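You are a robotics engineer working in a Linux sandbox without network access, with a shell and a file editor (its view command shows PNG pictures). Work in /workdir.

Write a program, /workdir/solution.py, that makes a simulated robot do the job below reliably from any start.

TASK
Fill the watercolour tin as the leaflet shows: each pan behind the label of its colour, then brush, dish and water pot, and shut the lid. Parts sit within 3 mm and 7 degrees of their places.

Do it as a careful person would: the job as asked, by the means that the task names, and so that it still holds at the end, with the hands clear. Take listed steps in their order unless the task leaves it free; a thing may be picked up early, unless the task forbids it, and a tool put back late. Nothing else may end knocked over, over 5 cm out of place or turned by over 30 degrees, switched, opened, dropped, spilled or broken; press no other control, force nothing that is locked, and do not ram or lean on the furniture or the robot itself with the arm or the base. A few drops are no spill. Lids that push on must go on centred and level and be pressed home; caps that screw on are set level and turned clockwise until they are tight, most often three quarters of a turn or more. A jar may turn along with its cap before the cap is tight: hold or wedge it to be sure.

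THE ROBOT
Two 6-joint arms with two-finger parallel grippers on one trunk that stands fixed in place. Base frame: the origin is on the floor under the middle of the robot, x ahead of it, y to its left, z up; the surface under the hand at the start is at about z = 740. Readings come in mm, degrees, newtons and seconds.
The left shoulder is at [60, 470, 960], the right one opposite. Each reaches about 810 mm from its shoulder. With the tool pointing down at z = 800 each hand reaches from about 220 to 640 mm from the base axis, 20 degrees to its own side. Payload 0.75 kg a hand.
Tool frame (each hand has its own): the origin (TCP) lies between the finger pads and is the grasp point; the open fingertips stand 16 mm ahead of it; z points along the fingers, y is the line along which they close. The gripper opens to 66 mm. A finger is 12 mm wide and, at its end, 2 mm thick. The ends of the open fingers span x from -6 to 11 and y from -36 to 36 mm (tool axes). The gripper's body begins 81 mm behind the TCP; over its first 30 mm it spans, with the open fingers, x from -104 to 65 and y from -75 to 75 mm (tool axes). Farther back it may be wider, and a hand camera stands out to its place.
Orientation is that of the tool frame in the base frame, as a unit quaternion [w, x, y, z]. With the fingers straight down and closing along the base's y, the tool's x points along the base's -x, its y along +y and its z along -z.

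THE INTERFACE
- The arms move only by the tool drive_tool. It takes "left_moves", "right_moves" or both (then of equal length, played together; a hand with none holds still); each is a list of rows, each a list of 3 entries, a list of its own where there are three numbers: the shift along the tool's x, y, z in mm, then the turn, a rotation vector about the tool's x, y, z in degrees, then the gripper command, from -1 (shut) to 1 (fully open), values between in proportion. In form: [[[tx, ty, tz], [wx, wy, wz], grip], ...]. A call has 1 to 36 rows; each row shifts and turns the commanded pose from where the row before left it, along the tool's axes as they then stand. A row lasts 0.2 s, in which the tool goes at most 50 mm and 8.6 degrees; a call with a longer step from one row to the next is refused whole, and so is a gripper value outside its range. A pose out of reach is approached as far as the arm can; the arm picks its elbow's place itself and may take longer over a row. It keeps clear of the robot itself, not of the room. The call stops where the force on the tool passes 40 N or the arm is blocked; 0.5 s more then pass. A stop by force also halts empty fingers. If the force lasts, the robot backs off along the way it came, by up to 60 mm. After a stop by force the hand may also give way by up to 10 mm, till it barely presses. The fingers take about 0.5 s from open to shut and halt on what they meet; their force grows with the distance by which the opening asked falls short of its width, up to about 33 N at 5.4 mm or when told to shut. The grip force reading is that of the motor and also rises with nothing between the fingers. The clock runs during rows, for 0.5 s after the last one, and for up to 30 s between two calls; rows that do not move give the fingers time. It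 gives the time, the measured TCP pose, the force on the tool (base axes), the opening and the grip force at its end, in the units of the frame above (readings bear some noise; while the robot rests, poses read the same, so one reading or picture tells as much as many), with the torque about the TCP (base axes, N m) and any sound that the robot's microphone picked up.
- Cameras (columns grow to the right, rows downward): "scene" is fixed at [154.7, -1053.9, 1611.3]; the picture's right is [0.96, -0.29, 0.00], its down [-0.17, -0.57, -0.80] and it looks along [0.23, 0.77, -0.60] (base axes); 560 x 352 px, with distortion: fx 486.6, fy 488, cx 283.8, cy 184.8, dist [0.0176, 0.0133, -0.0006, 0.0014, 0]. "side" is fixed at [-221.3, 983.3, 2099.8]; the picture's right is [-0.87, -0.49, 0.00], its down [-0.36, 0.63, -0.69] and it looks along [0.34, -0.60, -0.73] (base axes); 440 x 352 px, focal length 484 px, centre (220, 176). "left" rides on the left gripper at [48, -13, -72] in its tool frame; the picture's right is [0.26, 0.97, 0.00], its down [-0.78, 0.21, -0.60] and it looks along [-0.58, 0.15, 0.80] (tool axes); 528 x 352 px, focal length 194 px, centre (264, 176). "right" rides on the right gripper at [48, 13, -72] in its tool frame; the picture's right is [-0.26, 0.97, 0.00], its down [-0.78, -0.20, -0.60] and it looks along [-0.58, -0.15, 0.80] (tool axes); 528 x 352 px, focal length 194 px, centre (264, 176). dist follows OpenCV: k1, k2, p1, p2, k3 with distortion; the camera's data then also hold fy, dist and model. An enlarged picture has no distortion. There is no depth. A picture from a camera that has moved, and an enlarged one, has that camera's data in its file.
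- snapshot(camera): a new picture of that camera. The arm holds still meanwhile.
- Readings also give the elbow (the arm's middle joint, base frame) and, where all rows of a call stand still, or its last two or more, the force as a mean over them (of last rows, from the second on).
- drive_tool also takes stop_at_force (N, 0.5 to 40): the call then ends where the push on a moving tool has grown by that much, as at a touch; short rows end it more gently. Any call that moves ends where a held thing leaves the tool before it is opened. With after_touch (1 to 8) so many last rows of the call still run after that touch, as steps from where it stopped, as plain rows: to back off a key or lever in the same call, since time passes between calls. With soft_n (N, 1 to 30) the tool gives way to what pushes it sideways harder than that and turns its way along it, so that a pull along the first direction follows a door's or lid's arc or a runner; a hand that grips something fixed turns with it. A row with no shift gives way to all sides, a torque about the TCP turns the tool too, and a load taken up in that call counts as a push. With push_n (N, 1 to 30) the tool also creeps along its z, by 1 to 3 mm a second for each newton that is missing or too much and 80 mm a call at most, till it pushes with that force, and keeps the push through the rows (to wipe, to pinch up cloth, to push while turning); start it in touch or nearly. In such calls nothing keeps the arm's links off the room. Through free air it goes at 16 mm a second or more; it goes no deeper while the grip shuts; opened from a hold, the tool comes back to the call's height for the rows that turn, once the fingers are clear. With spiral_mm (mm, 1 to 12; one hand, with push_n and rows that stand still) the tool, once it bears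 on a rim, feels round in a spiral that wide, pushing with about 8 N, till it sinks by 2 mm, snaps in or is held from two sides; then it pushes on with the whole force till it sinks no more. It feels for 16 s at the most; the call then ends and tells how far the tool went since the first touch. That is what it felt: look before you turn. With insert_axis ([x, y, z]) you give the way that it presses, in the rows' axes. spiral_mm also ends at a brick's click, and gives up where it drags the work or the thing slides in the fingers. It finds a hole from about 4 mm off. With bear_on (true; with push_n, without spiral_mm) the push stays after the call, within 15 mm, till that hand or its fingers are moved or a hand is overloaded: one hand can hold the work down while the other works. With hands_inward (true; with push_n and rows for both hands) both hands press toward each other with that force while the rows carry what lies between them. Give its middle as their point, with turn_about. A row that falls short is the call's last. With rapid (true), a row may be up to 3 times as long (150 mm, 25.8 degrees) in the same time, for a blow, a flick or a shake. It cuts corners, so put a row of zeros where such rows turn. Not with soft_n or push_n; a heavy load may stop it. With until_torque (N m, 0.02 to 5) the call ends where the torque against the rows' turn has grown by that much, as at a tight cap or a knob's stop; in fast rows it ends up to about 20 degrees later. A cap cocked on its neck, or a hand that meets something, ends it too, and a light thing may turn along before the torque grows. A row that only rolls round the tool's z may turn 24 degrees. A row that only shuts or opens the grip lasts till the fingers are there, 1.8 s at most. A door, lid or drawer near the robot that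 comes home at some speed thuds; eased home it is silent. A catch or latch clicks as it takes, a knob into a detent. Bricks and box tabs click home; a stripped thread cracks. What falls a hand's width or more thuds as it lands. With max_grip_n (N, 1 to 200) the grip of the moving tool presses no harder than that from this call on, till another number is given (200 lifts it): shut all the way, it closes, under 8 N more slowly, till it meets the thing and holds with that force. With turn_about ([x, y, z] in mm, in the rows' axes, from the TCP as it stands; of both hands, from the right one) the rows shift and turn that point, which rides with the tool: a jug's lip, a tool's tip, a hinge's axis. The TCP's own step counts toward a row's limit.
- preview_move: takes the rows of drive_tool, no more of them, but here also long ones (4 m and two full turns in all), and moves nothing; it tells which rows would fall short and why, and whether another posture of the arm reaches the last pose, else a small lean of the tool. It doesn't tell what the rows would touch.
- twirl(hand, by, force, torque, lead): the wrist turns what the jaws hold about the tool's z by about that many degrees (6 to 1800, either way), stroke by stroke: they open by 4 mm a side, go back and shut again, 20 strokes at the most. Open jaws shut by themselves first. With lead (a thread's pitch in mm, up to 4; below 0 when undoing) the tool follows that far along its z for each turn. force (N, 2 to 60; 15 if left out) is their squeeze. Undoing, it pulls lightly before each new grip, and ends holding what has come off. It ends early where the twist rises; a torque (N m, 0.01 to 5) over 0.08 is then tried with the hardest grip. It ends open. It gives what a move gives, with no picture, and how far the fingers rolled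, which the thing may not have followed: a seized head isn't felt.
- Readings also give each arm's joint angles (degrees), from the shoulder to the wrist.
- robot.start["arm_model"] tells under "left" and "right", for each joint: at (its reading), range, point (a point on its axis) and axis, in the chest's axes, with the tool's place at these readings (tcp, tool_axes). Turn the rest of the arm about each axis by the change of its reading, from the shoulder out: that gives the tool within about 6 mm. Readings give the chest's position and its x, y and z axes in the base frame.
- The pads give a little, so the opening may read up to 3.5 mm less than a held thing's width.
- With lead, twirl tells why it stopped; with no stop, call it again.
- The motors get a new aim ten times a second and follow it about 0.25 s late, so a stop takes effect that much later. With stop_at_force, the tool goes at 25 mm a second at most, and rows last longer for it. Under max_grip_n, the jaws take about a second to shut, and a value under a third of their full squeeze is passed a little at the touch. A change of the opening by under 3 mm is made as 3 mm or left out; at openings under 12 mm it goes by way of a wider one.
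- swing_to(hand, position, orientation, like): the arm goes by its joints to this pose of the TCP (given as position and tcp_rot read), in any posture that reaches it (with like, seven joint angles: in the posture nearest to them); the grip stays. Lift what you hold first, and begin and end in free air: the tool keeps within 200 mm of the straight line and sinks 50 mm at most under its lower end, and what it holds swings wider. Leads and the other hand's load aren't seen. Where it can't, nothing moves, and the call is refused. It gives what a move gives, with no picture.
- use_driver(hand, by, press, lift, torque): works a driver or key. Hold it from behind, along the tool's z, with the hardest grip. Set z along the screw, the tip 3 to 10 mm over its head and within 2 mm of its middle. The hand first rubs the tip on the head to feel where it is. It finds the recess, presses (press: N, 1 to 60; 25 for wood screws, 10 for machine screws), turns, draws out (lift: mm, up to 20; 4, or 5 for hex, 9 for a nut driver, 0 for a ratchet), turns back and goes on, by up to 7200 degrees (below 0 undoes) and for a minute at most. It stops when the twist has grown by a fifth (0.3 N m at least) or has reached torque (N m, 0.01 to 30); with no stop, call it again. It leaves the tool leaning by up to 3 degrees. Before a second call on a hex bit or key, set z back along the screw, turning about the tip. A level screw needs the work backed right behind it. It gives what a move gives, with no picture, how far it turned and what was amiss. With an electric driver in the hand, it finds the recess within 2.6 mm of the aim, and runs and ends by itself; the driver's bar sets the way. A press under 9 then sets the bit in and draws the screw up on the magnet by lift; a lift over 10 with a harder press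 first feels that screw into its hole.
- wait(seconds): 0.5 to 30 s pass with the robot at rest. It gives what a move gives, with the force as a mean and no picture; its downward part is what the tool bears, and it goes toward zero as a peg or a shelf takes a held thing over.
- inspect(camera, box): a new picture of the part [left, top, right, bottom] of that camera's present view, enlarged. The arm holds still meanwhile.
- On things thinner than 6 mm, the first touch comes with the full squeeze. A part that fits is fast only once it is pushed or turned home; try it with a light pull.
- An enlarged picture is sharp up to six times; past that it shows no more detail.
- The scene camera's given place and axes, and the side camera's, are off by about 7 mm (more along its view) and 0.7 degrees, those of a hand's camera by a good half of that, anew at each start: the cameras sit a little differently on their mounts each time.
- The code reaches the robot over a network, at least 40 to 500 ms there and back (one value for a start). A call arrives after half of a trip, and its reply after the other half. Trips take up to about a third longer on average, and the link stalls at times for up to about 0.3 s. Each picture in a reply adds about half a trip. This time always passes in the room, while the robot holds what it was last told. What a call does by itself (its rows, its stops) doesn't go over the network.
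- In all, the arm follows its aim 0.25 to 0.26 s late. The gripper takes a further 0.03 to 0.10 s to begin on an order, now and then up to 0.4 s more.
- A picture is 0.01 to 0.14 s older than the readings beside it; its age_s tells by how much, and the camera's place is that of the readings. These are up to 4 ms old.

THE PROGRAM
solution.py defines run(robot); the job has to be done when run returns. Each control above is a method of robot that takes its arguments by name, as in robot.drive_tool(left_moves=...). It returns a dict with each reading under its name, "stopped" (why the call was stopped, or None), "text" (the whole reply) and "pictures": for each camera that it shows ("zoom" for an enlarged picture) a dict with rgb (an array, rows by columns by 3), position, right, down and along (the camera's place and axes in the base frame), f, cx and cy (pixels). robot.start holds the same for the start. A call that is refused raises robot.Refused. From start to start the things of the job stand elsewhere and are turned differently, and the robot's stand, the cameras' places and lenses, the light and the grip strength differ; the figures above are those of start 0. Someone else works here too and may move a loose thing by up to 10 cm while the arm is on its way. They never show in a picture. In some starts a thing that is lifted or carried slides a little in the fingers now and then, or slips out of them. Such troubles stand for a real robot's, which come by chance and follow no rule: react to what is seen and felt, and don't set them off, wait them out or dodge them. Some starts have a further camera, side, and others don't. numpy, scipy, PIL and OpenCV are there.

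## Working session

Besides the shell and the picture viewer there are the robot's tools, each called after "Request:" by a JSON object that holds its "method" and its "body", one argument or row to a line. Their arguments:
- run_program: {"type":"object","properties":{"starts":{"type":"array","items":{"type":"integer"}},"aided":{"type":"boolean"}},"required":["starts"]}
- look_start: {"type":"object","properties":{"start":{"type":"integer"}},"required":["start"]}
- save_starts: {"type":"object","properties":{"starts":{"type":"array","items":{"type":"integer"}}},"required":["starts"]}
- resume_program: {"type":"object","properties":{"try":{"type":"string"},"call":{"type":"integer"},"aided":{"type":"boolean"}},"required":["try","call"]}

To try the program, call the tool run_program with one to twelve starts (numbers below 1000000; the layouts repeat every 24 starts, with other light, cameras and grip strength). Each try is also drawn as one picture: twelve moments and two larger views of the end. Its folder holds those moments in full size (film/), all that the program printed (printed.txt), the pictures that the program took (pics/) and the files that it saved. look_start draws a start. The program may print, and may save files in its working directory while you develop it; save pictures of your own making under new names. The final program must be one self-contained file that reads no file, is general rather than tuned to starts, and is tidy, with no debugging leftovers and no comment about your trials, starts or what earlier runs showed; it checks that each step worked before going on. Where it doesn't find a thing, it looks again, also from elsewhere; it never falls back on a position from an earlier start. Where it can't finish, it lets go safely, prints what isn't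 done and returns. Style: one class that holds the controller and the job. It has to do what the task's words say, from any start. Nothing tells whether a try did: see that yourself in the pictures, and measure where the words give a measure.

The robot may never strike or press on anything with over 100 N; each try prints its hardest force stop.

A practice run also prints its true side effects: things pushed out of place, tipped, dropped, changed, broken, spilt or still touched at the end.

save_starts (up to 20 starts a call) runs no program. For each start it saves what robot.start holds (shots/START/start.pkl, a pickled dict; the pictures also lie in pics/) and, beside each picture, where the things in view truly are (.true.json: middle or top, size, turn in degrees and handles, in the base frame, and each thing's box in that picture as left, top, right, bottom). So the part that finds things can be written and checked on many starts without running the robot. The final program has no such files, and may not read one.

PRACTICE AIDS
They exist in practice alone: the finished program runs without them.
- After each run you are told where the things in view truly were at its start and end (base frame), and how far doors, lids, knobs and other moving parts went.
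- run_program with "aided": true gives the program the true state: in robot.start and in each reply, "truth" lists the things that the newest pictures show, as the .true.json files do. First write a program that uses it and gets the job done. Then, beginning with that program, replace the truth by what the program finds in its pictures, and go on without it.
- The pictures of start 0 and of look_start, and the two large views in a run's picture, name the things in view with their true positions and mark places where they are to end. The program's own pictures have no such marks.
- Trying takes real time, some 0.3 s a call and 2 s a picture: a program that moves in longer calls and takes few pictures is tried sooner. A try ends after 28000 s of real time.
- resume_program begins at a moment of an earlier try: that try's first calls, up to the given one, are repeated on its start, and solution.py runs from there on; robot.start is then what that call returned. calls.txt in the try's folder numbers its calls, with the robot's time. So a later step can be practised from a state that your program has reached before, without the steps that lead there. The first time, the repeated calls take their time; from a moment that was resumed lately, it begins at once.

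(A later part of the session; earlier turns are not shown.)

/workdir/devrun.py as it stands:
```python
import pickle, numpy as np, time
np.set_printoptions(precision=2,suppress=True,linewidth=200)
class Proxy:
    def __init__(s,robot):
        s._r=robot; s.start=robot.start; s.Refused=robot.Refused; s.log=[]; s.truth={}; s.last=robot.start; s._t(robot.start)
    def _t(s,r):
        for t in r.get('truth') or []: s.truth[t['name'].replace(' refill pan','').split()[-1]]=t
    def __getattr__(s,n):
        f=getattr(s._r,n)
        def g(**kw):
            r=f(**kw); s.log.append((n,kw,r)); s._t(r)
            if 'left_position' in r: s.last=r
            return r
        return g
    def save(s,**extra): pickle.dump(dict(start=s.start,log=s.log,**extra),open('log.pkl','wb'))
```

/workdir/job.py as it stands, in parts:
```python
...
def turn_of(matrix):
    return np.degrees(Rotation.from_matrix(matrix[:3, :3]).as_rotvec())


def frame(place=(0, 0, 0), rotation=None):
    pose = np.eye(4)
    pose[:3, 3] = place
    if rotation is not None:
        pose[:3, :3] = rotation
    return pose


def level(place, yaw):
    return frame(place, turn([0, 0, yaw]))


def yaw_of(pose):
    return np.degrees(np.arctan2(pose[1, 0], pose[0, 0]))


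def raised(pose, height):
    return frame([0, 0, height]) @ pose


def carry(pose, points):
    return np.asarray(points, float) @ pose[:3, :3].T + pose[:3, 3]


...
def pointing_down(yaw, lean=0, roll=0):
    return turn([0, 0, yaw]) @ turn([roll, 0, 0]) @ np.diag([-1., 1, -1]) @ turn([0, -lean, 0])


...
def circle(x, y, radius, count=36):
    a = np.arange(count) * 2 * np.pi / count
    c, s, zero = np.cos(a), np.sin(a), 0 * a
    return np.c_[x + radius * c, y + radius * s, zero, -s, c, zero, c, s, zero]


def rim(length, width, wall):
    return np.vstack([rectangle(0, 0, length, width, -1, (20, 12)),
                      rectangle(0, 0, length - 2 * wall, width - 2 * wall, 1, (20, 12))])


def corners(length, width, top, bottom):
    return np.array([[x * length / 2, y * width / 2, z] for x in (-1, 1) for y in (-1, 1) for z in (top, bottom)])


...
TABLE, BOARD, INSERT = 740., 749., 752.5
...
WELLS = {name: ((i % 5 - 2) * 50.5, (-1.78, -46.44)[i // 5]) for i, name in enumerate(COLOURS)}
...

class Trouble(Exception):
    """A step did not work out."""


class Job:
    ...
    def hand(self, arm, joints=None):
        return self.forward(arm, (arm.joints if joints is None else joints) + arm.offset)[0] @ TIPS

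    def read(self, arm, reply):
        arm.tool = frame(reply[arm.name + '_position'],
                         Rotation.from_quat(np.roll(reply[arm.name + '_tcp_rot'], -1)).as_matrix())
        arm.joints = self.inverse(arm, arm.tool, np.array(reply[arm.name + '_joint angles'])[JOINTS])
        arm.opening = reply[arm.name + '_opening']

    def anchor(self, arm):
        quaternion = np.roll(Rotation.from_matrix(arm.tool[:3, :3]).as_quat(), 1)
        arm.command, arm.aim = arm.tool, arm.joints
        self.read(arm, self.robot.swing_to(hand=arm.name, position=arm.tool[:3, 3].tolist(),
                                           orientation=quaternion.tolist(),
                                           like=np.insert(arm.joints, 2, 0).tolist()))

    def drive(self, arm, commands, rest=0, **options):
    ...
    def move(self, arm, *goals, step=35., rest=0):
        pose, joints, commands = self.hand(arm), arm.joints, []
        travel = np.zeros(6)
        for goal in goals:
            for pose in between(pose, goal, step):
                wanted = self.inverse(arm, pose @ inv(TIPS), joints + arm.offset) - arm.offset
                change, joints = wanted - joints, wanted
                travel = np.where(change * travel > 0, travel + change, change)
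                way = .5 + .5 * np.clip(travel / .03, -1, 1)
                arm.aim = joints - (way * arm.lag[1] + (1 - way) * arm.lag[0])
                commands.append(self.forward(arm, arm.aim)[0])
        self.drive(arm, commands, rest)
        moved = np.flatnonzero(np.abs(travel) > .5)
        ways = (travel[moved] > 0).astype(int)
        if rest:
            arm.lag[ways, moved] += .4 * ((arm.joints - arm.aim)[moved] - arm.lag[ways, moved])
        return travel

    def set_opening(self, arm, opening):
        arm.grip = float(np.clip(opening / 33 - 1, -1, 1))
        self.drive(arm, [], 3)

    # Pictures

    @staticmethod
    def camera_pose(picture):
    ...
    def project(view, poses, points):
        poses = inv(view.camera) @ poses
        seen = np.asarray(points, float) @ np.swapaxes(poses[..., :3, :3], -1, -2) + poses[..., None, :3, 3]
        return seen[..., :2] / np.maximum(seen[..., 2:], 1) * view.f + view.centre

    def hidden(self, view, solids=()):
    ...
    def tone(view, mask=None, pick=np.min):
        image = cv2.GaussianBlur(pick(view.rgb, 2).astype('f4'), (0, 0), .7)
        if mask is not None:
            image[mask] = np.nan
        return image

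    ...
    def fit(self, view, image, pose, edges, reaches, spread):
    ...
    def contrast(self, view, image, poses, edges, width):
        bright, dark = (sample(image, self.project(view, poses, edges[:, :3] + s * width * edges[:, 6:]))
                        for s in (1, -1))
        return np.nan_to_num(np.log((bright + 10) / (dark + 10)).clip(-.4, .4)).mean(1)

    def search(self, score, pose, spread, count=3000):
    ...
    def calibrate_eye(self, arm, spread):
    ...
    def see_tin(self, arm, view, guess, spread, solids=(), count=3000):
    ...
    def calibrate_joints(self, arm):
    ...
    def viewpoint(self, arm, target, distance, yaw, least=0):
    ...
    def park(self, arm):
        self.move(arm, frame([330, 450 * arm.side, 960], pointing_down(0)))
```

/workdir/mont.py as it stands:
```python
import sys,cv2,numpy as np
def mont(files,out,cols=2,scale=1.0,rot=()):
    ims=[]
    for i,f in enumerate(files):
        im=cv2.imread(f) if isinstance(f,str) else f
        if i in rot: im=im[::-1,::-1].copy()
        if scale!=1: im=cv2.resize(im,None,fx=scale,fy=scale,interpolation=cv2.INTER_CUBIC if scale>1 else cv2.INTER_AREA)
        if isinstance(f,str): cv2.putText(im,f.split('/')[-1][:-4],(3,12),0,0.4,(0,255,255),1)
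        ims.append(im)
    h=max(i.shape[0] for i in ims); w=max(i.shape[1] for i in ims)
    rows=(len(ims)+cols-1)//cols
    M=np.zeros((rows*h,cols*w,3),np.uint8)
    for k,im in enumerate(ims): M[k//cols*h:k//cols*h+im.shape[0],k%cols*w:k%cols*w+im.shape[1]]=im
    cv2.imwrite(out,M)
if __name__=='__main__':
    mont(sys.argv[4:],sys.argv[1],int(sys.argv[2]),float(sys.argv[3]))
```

```bash
cd /workdir; cat > ld.py <<'E'
from job import *
import pickle,sys,glob
from mont import mont
np.set_printoptions(precision=2,suppress=True,linewidth=200)
def load(run):
    L=pickle.load(open(glob.glob(f'/workdir/runs/{run}*/log.pkl')[0],'rb'))
    class R: start=L['start']
    return L,Job(R)
def draw(j,v,T,E,k=1,col=(0,255,255),im=None):
    if im is None: im=cv2.resize(v.rgb[...,::-1],None,fx=k,fy=k,interpolation=cv2.INTER_CUBIC)
    for u in j.project(v,T,E[:,:3])*k:
        if np.abs(u).max()<5000: cv2.circle(im,(int(u[0]),int(u[1])),0 if k==1 else 1,col,-1)
    return im
E
python - <<'E'
from ld import *
L,j=load('011')
for n,aim,q,t,rest,g,H in L['moves']: print(n[0],rest,'lag',q-aim,'trav',t.round(1),'err',(H-g)[:3,3],turn_of(H@inv(g)))
ims=[]
for v in L['views']:
    im=v.rgb[...,::-1].copy(); m=j.hidden(v); im[m]=im[m]//2+[60,0,0]; ims.append(im); print(v.tag,v.joints-v.read)
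mont([ims[i] for i in(0,1,3,4,5,6,7,14,15)],'pics/m.png',3)
E
```

```text
r 0 lag [ 0.37 -0.48  0.66  0.   -0.27  0.24] trav [-56.5   0.4  51.9   0.1 -20.7 -56.5] err [-3.8   1.42 -2.  ] [0.11 0.   0.11]
l 2 lag [-0.13  0.67  0.05 -0.02  0.3  -0.16] trav [ 11.1  22.1 -34.5  -0.4   2.9  11.1] err [ 0.4   0.91 -4.21] [0.68 0.33 0.01]
l 2 lag [ 0.3   0.88 -0.87 -0.02  0.59  0.41] trav [ -2.6   6.3   7.4  -2.  -20.3  -4.1] err [-1.08 -1.12 -2.6 ] [0.39 0.23 0.06]
l 2 lag [-0.2   0.71 -0.11  0.02  0.28  0.3 ] trav [  0.7   3.7   0.1  -1.9   5.5 -84.4] err [-1.24  2.95 -3.97] [0.64 0.5  0.14]
l 2 lag [-0.23  2.63  0.15 -0.14  0.17 -0.29] trav [  2.   -7.1  24.5  -0.8 -40.2   2.6] err [-1.69  4.1  -7.51] [ 0.84  0.36 -0.15]
l 2 lag [ 0.2   0.28  0.93 -0.31 -0.22  0.02] trav [ -3.5   8.8 -24.1   3.4  36.3  41.5] err [-0.66  1.44 -0.49] [ 0.13 -0.1   0.15]
l 2 lag [ 0.45  2.   -0.15 -0.07  0.14  0.65] trav [-21.1 -29.4  26.   -1.1   9.9 -66.2] err [-1.8  -1.15  2.82] [-0.04 -0.18  0.12]
l 2 lag [-0.03  0.02  1.4  -0.34 -0.18 -0.02] trav [ 14.3  20.4 -33.    0.1  12.8  14.1] err [-2.26  0.91 -0.47] [ 0.25  0.06 -0.05]
l 0 lag [-0.08  1.29  0.16 -0.04 -0.1  -0.88] trav [-37.7 -51.   71.5   0.2   0.   52.3] err [-1.23  1.32  2.76] [-0.2  -0.77 -0.4 ]
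r 2 lag [-0.3  -0.54  2.02  0.19 -0.73 -0.09] trav [ 48.4  48.5 -72.1  -1.4  15.   48.5] err [-0.9  -3.88 -3.4 ] [-0.32  0.34 -0.22]
r 2 lag [ 0.05 -0.33  1.3   0.14 -0.46 -0.11] trav [ -5.6   6.3   7.1   4.2 -15.1  -4.1] err [-3.63 -3.48 -7.13] [-0.49  0.72  0.13]
r 2 lag [ 0.09  0.48  0.44 -0.02 -0.03  0.07] trav [ -3.3   4.7  -4.7  -0.8  -0.6 -93.3] err [ 1.11  0.34 -4.04] [-0.28  0.06 -0.01]
r 2 lag [-0.28  3.17 -0.33  0.22  0.65 -0.67] trav [  4.4  -7.9  26.3  -0.6 -37.5   3. ] err [ 0.21 -0.91 -5.97] [-0.8   0.5   0.32]
r 2 lag [-0.    0.61  0.36  0.05  0.01 -0.31] trav [ -5.6  11.4 -29.    2.7  38.8  39.6] err [-0.06 -0.88 -3.46] [-0.3   0.42 -0.12]
r 2 lag [ 0.28  2.48 -0.15  0.05  0.08  0.11] trav [-12.8 -29.1  26.1  -1.    8.9 -57.8] err [-0.85  1.29  2.56] [-0.02 -0.14  0.19]
r 2 lag [ 0.16  2.37 -0.05  0.03  0.2  -0.06] trav [-18.7 -10.6  16.1   0.1  -5.4 -18.5] err [0.16 0.19 1.65] [ 0.07 -0.24  0.14]
r 0 lag [ 0.5   1.73  0.05 -0.25 -0.26  0.04] trav [ -8.2 -23.9  28.2   0.1   0.1  81.9] err [0.12 0.78 3.22] [-0.18 -0.87  0.06]
eye [ 0.03  0.03 -0.12 -0.02  0.07  0.09]
tin [ 0.04  0.04 -0.16 -0.02  0.07  0.09]
tin [ 0.01 -0.05  0.1   0.01 -0.08 -0.05]
tin [ 0.05  0.05 -0.01 -0.02 -0.02  0.09]
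tin [ 0.05 -0.07  0.08  0.06 -0.08  0.08]
tin [ 0.06  0.03 -0.04 -0.08 -0.04  0.16]
survey [-0.02 -0.14  0.17  0.06 -0.1   0.03]
survey [ 0.05  0.06 -0.11  0.09  0.    0.04]
eye [-0.04  0.02 -0.06  0.1   0.13 -0.11]
tin [-0.04  0.04 -0.1   0.1   0.14 -0.11]
tin [-0.07  0.09 -0.17  0.07  0.21 -0.04]
tin [ 0.1  -0.17  0.36 -0.02 -0.03  0.11]
tin [ 0.12 -0.18  0.29 -0.06 -0.05  0.17]
tin [ 0.05 -0.03  0.06 -0.03  0.05  0.12]
survey [ 0.07 -0.22  0.34 -0.04  0.04  0.09]
survey [ 0.05 -0.22  0.32 -0.09  0.01  0.09]
```

View /workdir/pics/m.png

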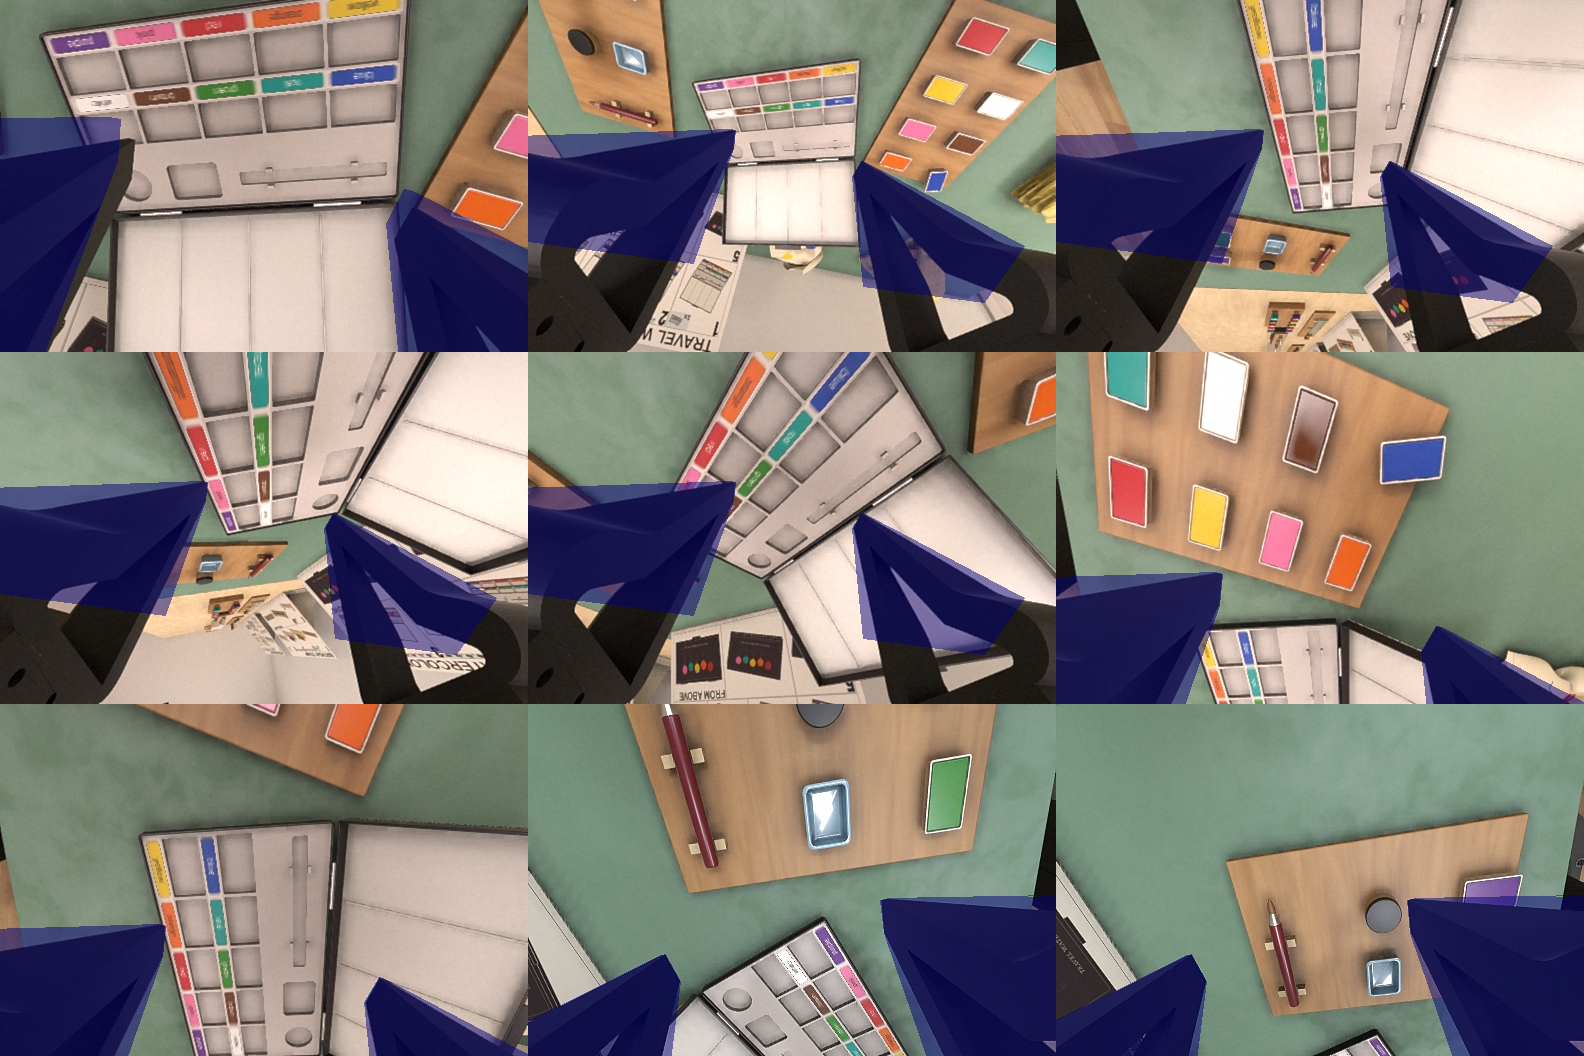

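```bash
cd /workdir; python - <<'E'
s=open('job.py').read()
a=s.index("        self.drive(arm, commands, rest)\n"); b=s.index("    def set_opening(")
s=s[:a]+'''        self.drive(arm, commands, rest)
        return travel, arm.joints - joints

    def servo(self, arm, goal, tolerance=.8, tries=3):
        for _ in range(tries):
            travel, error = self.move(arm, goal, step=5, rest=2)
            moved = np.flatnonzero(np.abs(travel) > .03)
            arm.lag[(travel[moved] > 0).astype(int), moved] += .6 * error[moved].clip(-.8, .8)
            miss = (self.hand(arm) - goal)[:3, 3]
            if norm(miss * [1, 1, .6]) < tolerance:
                break
        return miss

'''+s[b:]
s=s.replace('''class Trouble(''','''PAN = SimpleNamespace(size=(47, 28, 14), edges=rim(47, 28, 1.21))
DISH = SimpleNamespace(size=(44, 34.4, 15), edges=rim(44, 34.4, 2.45))
POT = SimpleNamespace(size=(32, 32, 19), edges=circle(0, 0, 16, 96))


class Trouble(''')
s+='''
    def see_part(self, view, kind, guess, spread, solids=(), count=6000):
        image = self.tone(view, self.hidden(view, solids))
        spread = np.array(spread, float)
        pose, _ = self.search(lambda poses: self.contrast(view, image, poses, kind.edges[::2], .8), guess, spread, count)
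        return self.fit(view, image, pose, kind.edges, (4, 3, 2), spread / 2)
'''
open('job.py','w').write(s)
E
cat > devbase.py <<'E'
from job import *
from devrun import *
import traceback,sys
class Dev(Job):
    def move(s,arm,*g,**k):
        lag=arm.lag.copy(); t=super().move(arm,*g,**k); s.moves.append((arm.name,arm.aim.copy(),arm.joints.copy(),t,k,g[-1],s.hand(arm),lag,len(s.robot.log))); return t
    def look(s,arm,*a,**k):
        v=super().look(arm,*a,**k); v.arm=arm.name; v.truth=dict(s.robot.truth); v.tag=s.tag; v.read=arm.joints.copy(); v.call=len(s.robot.log); s.views.append(v); return v
def main(robot,exp):
    P=Proxy(robot); j=Dev(P); j.moves=[]; j.views=[]; j.tag=''
    try: exp(j,P)
    except Exception: traceback.print_exc(file=sys.stdout)
    P.save(moves=j.moves,views=j.views,arms=j.arms)
def tr(P,n):
    t=P.truth[n]; tin=P.truth['tin']; T=level(tin['centre'][:2]+[0],tin['yaw'])
    return f"{n}: {t['centre']} yaw {t['yaw']} tilt {t['tilt']} intin {carry(inv(T),t['centre'])} dyaw {(t['yaw']-tin['yaw']+90)%180-90}"
def calib(j,a):
    j.move(a,j.viewpoint(a,np.array([410,0,INSERT]),330,0),rest=2)
    j.tag='eye'; j.calibrate_eye(a,7)
    j.tag='tin'; v=j.look(a)
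    T,m,h,s=j.see_tin(a,v,level([450,-30,INSERT],-92),[2,2,14,70,45,4],count=40000)
    a.sightings.append((v.joints,inv(v.hand)@T)); j.calibrate_joints(a)
    for x,y,d,yaw,lean in((-60*a.side,-20,200,-90*a.side,0),(-10*a.side,-20,160,-90*a.side,28),(-60*a.side,-30,170,-45*a.side,0)):
        tg=carry(a.tin,[x,y,0]); j.move(a,j.viewpoint(a,tg,d,yaw,lean),rest=2); v=j.look(a)
        T,m,h,s=j.see_tin(a,v,a.tin,[2,2,3,10,10,6])
        a.sightings.append((v.joints,inv(v.hand)@T)); r=j.calibrate_joints(a)
    print(a.name,r.x)
def rel(A,B): D=inv(A)@B; return f'{D[:3,3]} {turn_of(D)}'
def pickplace(j,P,a,name,kind,slot,lean,off=(0,0),deep=9,enter=4.5):
    t=P.truth[name]; tin=P.truth['tin']
    yaw=t['yaw'] if kind is not POT else tin['yaw']
    part=a.tin@inv(level(tin['centre'][:2]+[INSERT],tin['yaw']))@level(t['centre'][:2]+[BOARD+kind.size[2]],yaw)
    if np.cos(np.radians(yaw_of(part)+90))<0: part=part@level([0,0,0],180)
    G=frame([0,0,-deep+5*np.sin(np.radians(lean))],pointing_down(90-90*a.side,lean))
    a.grip=(kind.size[1]+12)/33-1
    j.move(a,raised(j.hand(a),max(0,830-j.hand(a)[2,3])),raised(part@G,70),raised(part@G,45),rest=2)
    j.tag='pre '+name; v=j.look(a,part[:3,3],2.5); p2,h,s=j.see_part(v,kind,part,[.01,.01,4,7,7,2]); print(name,'seen',h,round(s,2),rel(part,p2),p2[2,3].round(2)); part=p2; v.fit=part
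    print(' servo',j.servo(a,raised(part@G,14),1.2,2))
    v=j.look(a,part[:3,3],2); p2,h,s=j.see_part(v,kind,part,[.01,.01,1,1.5,1.5,1]); print(' seen',h,round(s,2),rel(part,p2),p2[2,3].round(2)); part=p2; v.fit=part
    print(' servo',j.servo(a,part@G,1.2,2))
    hold=inv(j.hand(a))@part
    j.set_opening(a,0); print(' opening',a.opening,P.last[a.name+'_grasp_force'],'moved',rel(part,j.hand(a)@hold))
    j.move(a,raised(j.hand(a),35),step=15,rest=2)
    j.tag='held '+name; v=j.look(a,j.hand(a)[:3,3],2.2); p2,h,s=j.see_part(v,kind,v.hand@hold,[1,2,2,2,1.5,1.5]); print(' held',h,round(s,2),rel(v.hand@hold,p2),a.opening); hold=inv(v.hand)@p2; v.fit=p2
    def goal(h): return a.tin@frame([slot[0]+off[0],slot[1]+off[1],kind.size[2]+h])@inv(hold)
    j.move(a,raised(j.hand(a),10),goal(35),goal(25),rest=1)
    for hh in (14,3):
        print(' servo',j.servo(a,goal(hh),1,2))
        j.tag='over '+name; v=j.look(a,j.hand(a)[:3,3],1.5)
        p2,h,s=j.see_part(v,kind,v.hand@hold,[.5,1,1,1,1,1]); print(' held',h,round(s,2),rel(v.hand@hold,p2)); v.fit=p2
        sol=[(p2,corners(*kind.size[:2],0,-kind.size[2]))]+[(a.tin@frame([*xy,0]),corners(47,28,8,0)) for xy in j.filled]
        T,m,h,s=j.see_tin(a,v,a.tin,[.5,.5,1,3,3,2],sol); print(' tin',round(m,2),h,round(s,2),rel(a.tin,T)); v.tin=T
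        print(' part in tin',rel(T@frame([*slot,kind.size[2]]),p2))
        a.tin=T; hold=inv(v.hand)@p2
    j.read(a,P.wait(seconds=.5)); print(' pic vs wait',rel(v.hand,j.hand(a)))
    print(' down',j.servo(a,goal(-enter),1,1),rel(goal(-enter),j.hand(a)))
    j.tag='in '+name; v=j.look(a,j.hand(a)[:3,3],1.5); print(' ',tr(P,name))
    j.set_opening(a,kind.size[1]+8); j.move(a,raised(j.hand(a),40),step=15,rest=2)
    j.tag='after '+name; v=j.look(a,carry(a.tin,[*slot,5]),1.5); print(' ',tr(P,name))
    p2,h,s=j.see_part(v,kind,a.tin@frame([*slot,7]),[2,2,2,2,2,2]); T,m,h2,s2=j.see_tin(a,v,a.tin,[.5,.5,1,3,3,2],[(p2,corners(*kind.size[:2],0,-7))]+sol[1:]); print(' after',h,round(s,2),h2,rel(T@frame([*slot,0]),p2)); v.fit=p2; v.tin=T
    j.filled.append(slot)
E
cat > solution.py <<'E'
import sys; sys.path.insert(0,'/workdir')
from devbase import *
def run(robot): main(robot,exp)
def exp(j,P):
    for a in j.arms: j.anchor(a)
    j.park(j.arms[1]); a=j.arms[0]; calib(j,a); j.filled=[]
    pickplace(j,P,a,'teal',PAN,WELLS['teal'],10)
    pickplace(j,P,a,'brown',PAN,WELLS['brown'],33)
    pickplace(j,P,a,'yellow',PAN,WELLS['yellow'],0,(2,0))
    pickplace(j,P,a,'orange',PAN,WELLS['orange'],0,(0,2.5))
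E
```

```text
(no output)
```

Request:
{"method": "run_program", "body": {
  "starts": [0],
  "aided": true
}}

```text
start 0: the program ran to its end; ended at 174 s after 102 calls; force stops 0; side effects: none; picture: runs/012_start0/film.png
truly, at the start (base frame, mm): watercolour tin middle [475.0, 2.0, 747.0], turned -72.0 degrees; teal refill pan middle [318.0, 314.0, 756.0], turned -94.0 degrees; red refill pan middle [312.0, 230.0, 756.0], turned -94.0 degrees; white refill pan middle [380.0, 310.0, 756.0], turned -94.0 degrees; yellow refill pan middle [374.0, 226.0, 756.0], turned -94.0 degrees; brown refill pan middle [441.0, 306.0, 756.0], turned -94.0 degrees; pink refill pan middle [436.0, 222.0, 756.0], turned -94.0 degrees; blue refill pan middle [521.0, 307.0, 756.0], turned -160.0 degrees; orange refill pan middle [498.0, 218.0, 756.0], turned -94.0 degrees; green refill pan middle [334.0, -222.0, 756.0], turned -96.0 degrees; purple refill pan middle [320.0, -294.0, 756.0], turned -7.0 degrees; travel brush middle [515.0, -279.0, 760.0], turned -5.0 degrees; small blue dish middle [421.0, -232.0, 756.0], turned -96.0 degrees; little water pot middle [413.0, -299.0, 758.0], turned 73.0 degrees; pan board middle [408.0, 266.0, 744.0], turned -94.0 degrees; watercolour tin lid middle [614.0, 47.0, 802.0], turned to 135.0 degrees (shut 0.0, open 135.0)
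truly, at the end (base frame, mm): watercolour tin middle [474.0, 2.0, 747.0], turned -72.0 degrees; teal refill pan middle [457.0, 50.0, 751.0], turned -72.0 degrees; red refill pan middle [312.0, 230.0, 756.0], turned -94.0 degrees; white refill pan middle [380.0, 310.0, 756.0], turned -94.0 degrees; yellow refill pan middle [399.0, 81.0, 754.0], turned -72.0 degrees; brown refill pan middle [487.0, -42.0, 754.0], turned -72.0 degrees; pink refill pan middle [436.0, 222.0, 756.0], turned -94.0 degrees; blue refill pan middle [521.0, 307.0, 756.0], turned -160.0 degrees; orange refill pan middle [415.0, 36.0, 751.0], turned -72.0 degrees; green refill pan middle [334.0, -222.0, 756.0], turned -96.0 degrees; purple refill pan middle [320.0, -294.0, 756.0], turned -7.0 degrees; travel brush middle [515.0, -279.0, 760.0], turned -5.0 degrees; small blue dish middle [421.0, -232.0, 756.0], turned -96.0 degrees; little water pot middle [413.0, -299.0, 758.0], turned 73.0 degrees; watercolour tin lid middle [613.0, 47.0, 802.0], turned to 135.0 degrees (shut 0.0, open 135.0); pan board middle [408.0, 266.0, 744.0], turned -94.0 degrees
truly, parts that move: watercolour tin lid turns from 0 (shut) to 135 (open) degrees: 135 at the start, 135 to 135 on the way, 135 at the end
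.06 -0.28] [-0.    0.03  0.02]
 part in tin [ 1.42 -0.12  1.1 ] [-0.42 -0.17  0.95]
 pic vs wait [ 0.18  0.58 -0.48] [-0.12  0.06  0.03]
 down [0.86 0.21 0.05] [-0.07  0.89 -0.05] [-0.09 -0.08 -0.1 ]
  brown: [486.0, -41.0, 756.0] yaw -74.0 tilt 3 intin [ 44.6   -1.88 756.  ] dyaw -2.0
  brown: [487.0, -42.0, 754.0] yaw -72.0 tilt 9 intin [ 45.86  -1.23 754.  ] dyaw 0.0
 after 117 0.91 234 [-4.13  0.35 10.75] [-0.08  8.57  0.15]
yellow seen 127 0.99 [0.98 2.64 3.6 ] [-0.    0.01  0.57] 764.64
 servo [-0.14 -1.34  0.68]
 seen 128 1.0 [-0.02  0.03 -0.23] [-0.    0.    0.05] 764.41
 servo [-0.3   1.    0.81]
 opening 26.9 33.0 moved [-0.36  0.28 -0.39] [-0.01  0.17 -0.08]
 held 63 0.89 [-0.37 -0.19  0.16] [-0.28 -0.28 -0.03] 26.9
 servo [ 1.01  0.99 -2.11]
 held 64 0.9 [-0.3  -0.09  0.43] [-0.43  0.54 -0.15]
 tin 0.85 145 0.94 [0.04 1.31 1.03] [ 0.43 -0.18  0.14]
 part in tin [ 1.51 -0.06 12.46] [-0.88  0.76 -0.28]
 servo [ 0.35 -1.39  0.12]
 held 63 0.89 [ 0.02  0.03 -0.05] [-0.02  0.01  0.05]
 tin 0.86 136 0.91 [ 0.06 -0.04 -0.19] [-0.04  0.02 -0.03]
 part in tin [ 3.89 -0.25  3.39] [ 0.14 -0.35  0.07]
 pic vs wait [-0.39  0.49 -0.96] [ 0.08 -0.08  0.07]
 down [ 0.37 -1.31  3.88] [-1.41 -0.01 -3.86] [-0.09 -0.25 -0.09]
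  yellow: [400.0, 81.0, 757.0] yaw -72.0 tilt 1 intin [-98.   -45.97 757.  ] dyaw 0.0
  yellow: [400.0, 81.0, 754.0] yaw -72.0 tilt 8 intin [-98.   -45.97 754.  ] dyaw 0.0
 after 110 0.86 202 [ 1.9  -0.73 12.89] [-0.03 -4.2  -0.14]
orange seen 121 0.95 [1.6  1.5  3.55] [ 0.   -0.    0.42] 764.96
 servo [1.76 0.68 3.14]
 seen 126 0.98 [-0.14 -0.11 -0.  ] [0.   0.01 0.06] 764.96
 servo [-0.62 -0.09 -0.68]
 opening 26.9 33.1 moved [ 0.53 -0.16 -0.51] [ 0.01 -0.16  0.08]
 held 70 0.95 [-0.65 -0.82  0.38] [-2.7   0.85 -1.22] 26.9
 servo [-0.95  0.87 -1.42]
 held 62 0.87 [ 0.12  0.41 -0.25] [ 1.15 -0.63  1.06]
 tin 0.88 171 0.98 [-0.12 -1.06  0.02] [-0.15  0.15  0.08]
 part in tin [-0.51  2.95 12.54] [ 1.57 -0.54  0.81]
 servo [-0.08 -0.38  0.6 ]
 held 62 0.89 [-0.03 -0.05  0.04] [ 0.67  0.11 -0.04]
 tin 0.88 150 0.96 [-0.27  0.18 -0.65] [0.01 0.01 0.01]
 part in tin [0.8  1.93 4.32] [ 0.46 -0.14  0.1 ]
 pic vs wait [-0.15  0.56 -0.15] [ 0.07  0.07 -0.07]
 down [-1.87 -0.26  0.56] [ 0.35 -1.84 -0.59] [ 0.08 -0.02  0.05]
  orange: [415.0, 36.0, 753.0] yaw -72.0 tilt 1 intin [-50.57 -45.61 753.  ] dyaw 0.0
  orange: [415.0, 36.0, 751.0] yaw -72.0 tilt 0 intin [-50.57 -45.61 751.  ] dyaw 0.0
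 after 123 0.98 211 [-1.53  0.32  8.7 ] [-0.77 -4.12 -0.42]
```

```bash
cd /workdir; head -34 runs/012_start0/printed.txt; python - <<'E'
from ld import *
L,j=load('012')
V=L['views']; ims=[]
print([ (i,v.tag) for i,v in enumerate(V)])
for i in (6,7,8,10,11,12,13,14,15,17,18,25):
    v=V[i]; im=v.rgb[...,::-1].copy()
    if hasattr(v,'fit'): draw(j,v,v.fit,PAN.edges[::2],im=im)
    cv2.putText(im,v.tag,(4,14),0,.5,(0,255,255)); ims.append(im)
mont(ims,'pics/m.png',3)
E
```

```text
left [ -0.78   0.3   -0.93   2.65   2.76  -5.16 468.45  -1.83 -71.49   0.  ]
teal seen 128 1.0 [-1.18  5.26  2.22] [-0.01 -0.02  0.48] 765.22
 servo [ 2.47 -1.15  2.95]
 seen 128 1.0 [-0.45 -0.05 -0.17] [-0.01 -0.02  0.01] 765.05
 servo [-2.18  1.3  -0.95]
 opening 26.9 33.3 moved [ 0.4   0.87 -0.31] [ 0.19 -0.17 -0.15]
 held 69 1.0 [-0.73 -2.04 -0.16] [-0.06  0.46 -0.06] 26.9
 servo [-1.02  0.58 -5.7 ]
 held 52 0.79 [-2.06 -1.1   2.5 ] [0.6  1.85 0.74]
 tin 0.88 193 0.92 [-0.43  1.22 -0.84] [-0.16 -0.17 -0.01]
 part in tin [-2.11 -3.31 11.94] [0.79 2.36 0.64]
 servo [-0.75  2.15 -4.14]
 held 57 0.86 [ 1.63  0.9  -1.89] [-1.61 -1.75 -0.95]
 tin 0.88 175 0.89 [-0.04  0.02 -0.16] [-0.01  0.01  0.03]
 part in tin [-0.2   0.34 -2.8 ] [-1.62 -1.67 -0.91]
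 pic vs wait [ 0.55  0.51 -0.14] [-0.    0.05  0.08]
 down [-0.45  1.24  1.13] [ 1.09 -0.01 -1.35] [ 0.03 -0.21  0.13]
  teal: [457.0, 50.0, 753.0] yaw -72.0 tilt 1 intin [-51.21  -2.29 753.  ] dyaw 0.0
  teal: [457.0, 50.0, 751.0] yaw -72.0 tilt 0 intin [-50.9   -1.34 751.  ] dyaw 0.0
 after 128 1.0 273 [-0.4  -0.51  7.8 ] [-0.6   0.   -0.25]
brown seen 128 1.0 [-0.55  3.89  4.38] [ 0.   -0.01  0.3 ] 765.32
 servo [ 2.   -0.06  1.29]
 seen 128 1.0 [-0.13  0.07  0.17] [ 0.02 -0.01 -0.08] 765.49
 servo [ 1.08 -0.84  0.78]
 opening 26.9 32.6 moved [ 0.19  0.77 -0.38] [ 0.27 -0.16  0.34]
 held 58 0.89 [ 3.57  2.   -2.68] [ 0.9  -1.33  1.46] 26.9
 servo [-0.28 -0.01 -2.58]
 held 51 0.84 [ 0.28  0.06 -0.2 ] [ 0.43 -0.47 -0.14]
 tin 0.81 184 0.96 [-0.37 -1.57 -0.13] [-0.17 -0.03 -0.18]
 part in tin [ 0.87  1.15 12.23] [ 0.65 -0.42 -0.14]
 servo [-0.12  0.25 -1.59]
 held 45 0.75 [ 1.33  0.28 -0.84] [-0.04 -0.28  0.82]
 tin 0.82 153 0.94 [-0.04  0.06 -0.28] [-0.    0.03  0.02]
 part in tin [ 1.42 -0.12  1.1 ] [-0.42 -0.17  0.95]
[(0, 'eye'), (1, 'tin'), (2, 'tin'), (3, 'tin'), (4, 'tin'), (5, 'pre teal'), (6, 'pre teal'), (7, 'held teal'), (8, 'over teal'), (9, 'over teal'), (10, 'in teal'), (11, 'after teal'), (12, 'pre brown'), (13, 'pre brown'), (14, 'held brown'), (15, 'over brown'), (16, 'over brown'), (17, 'in brown'), (18, 'after brown'), (19, 'pre yellow'), (20, 'pre yellow'), (21, 'held yellow'), (22, 'over yellow'), (23, 'over yellow'), (24, 'in yellow'), (25, 'after yellow'), (26, 'pre orange'), (27, 'pre orange'), (28, 'held orange'), (29, 'over orange'), (30, 'over orange'), (31, 'in orange'), (32, 'after orange')]
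```

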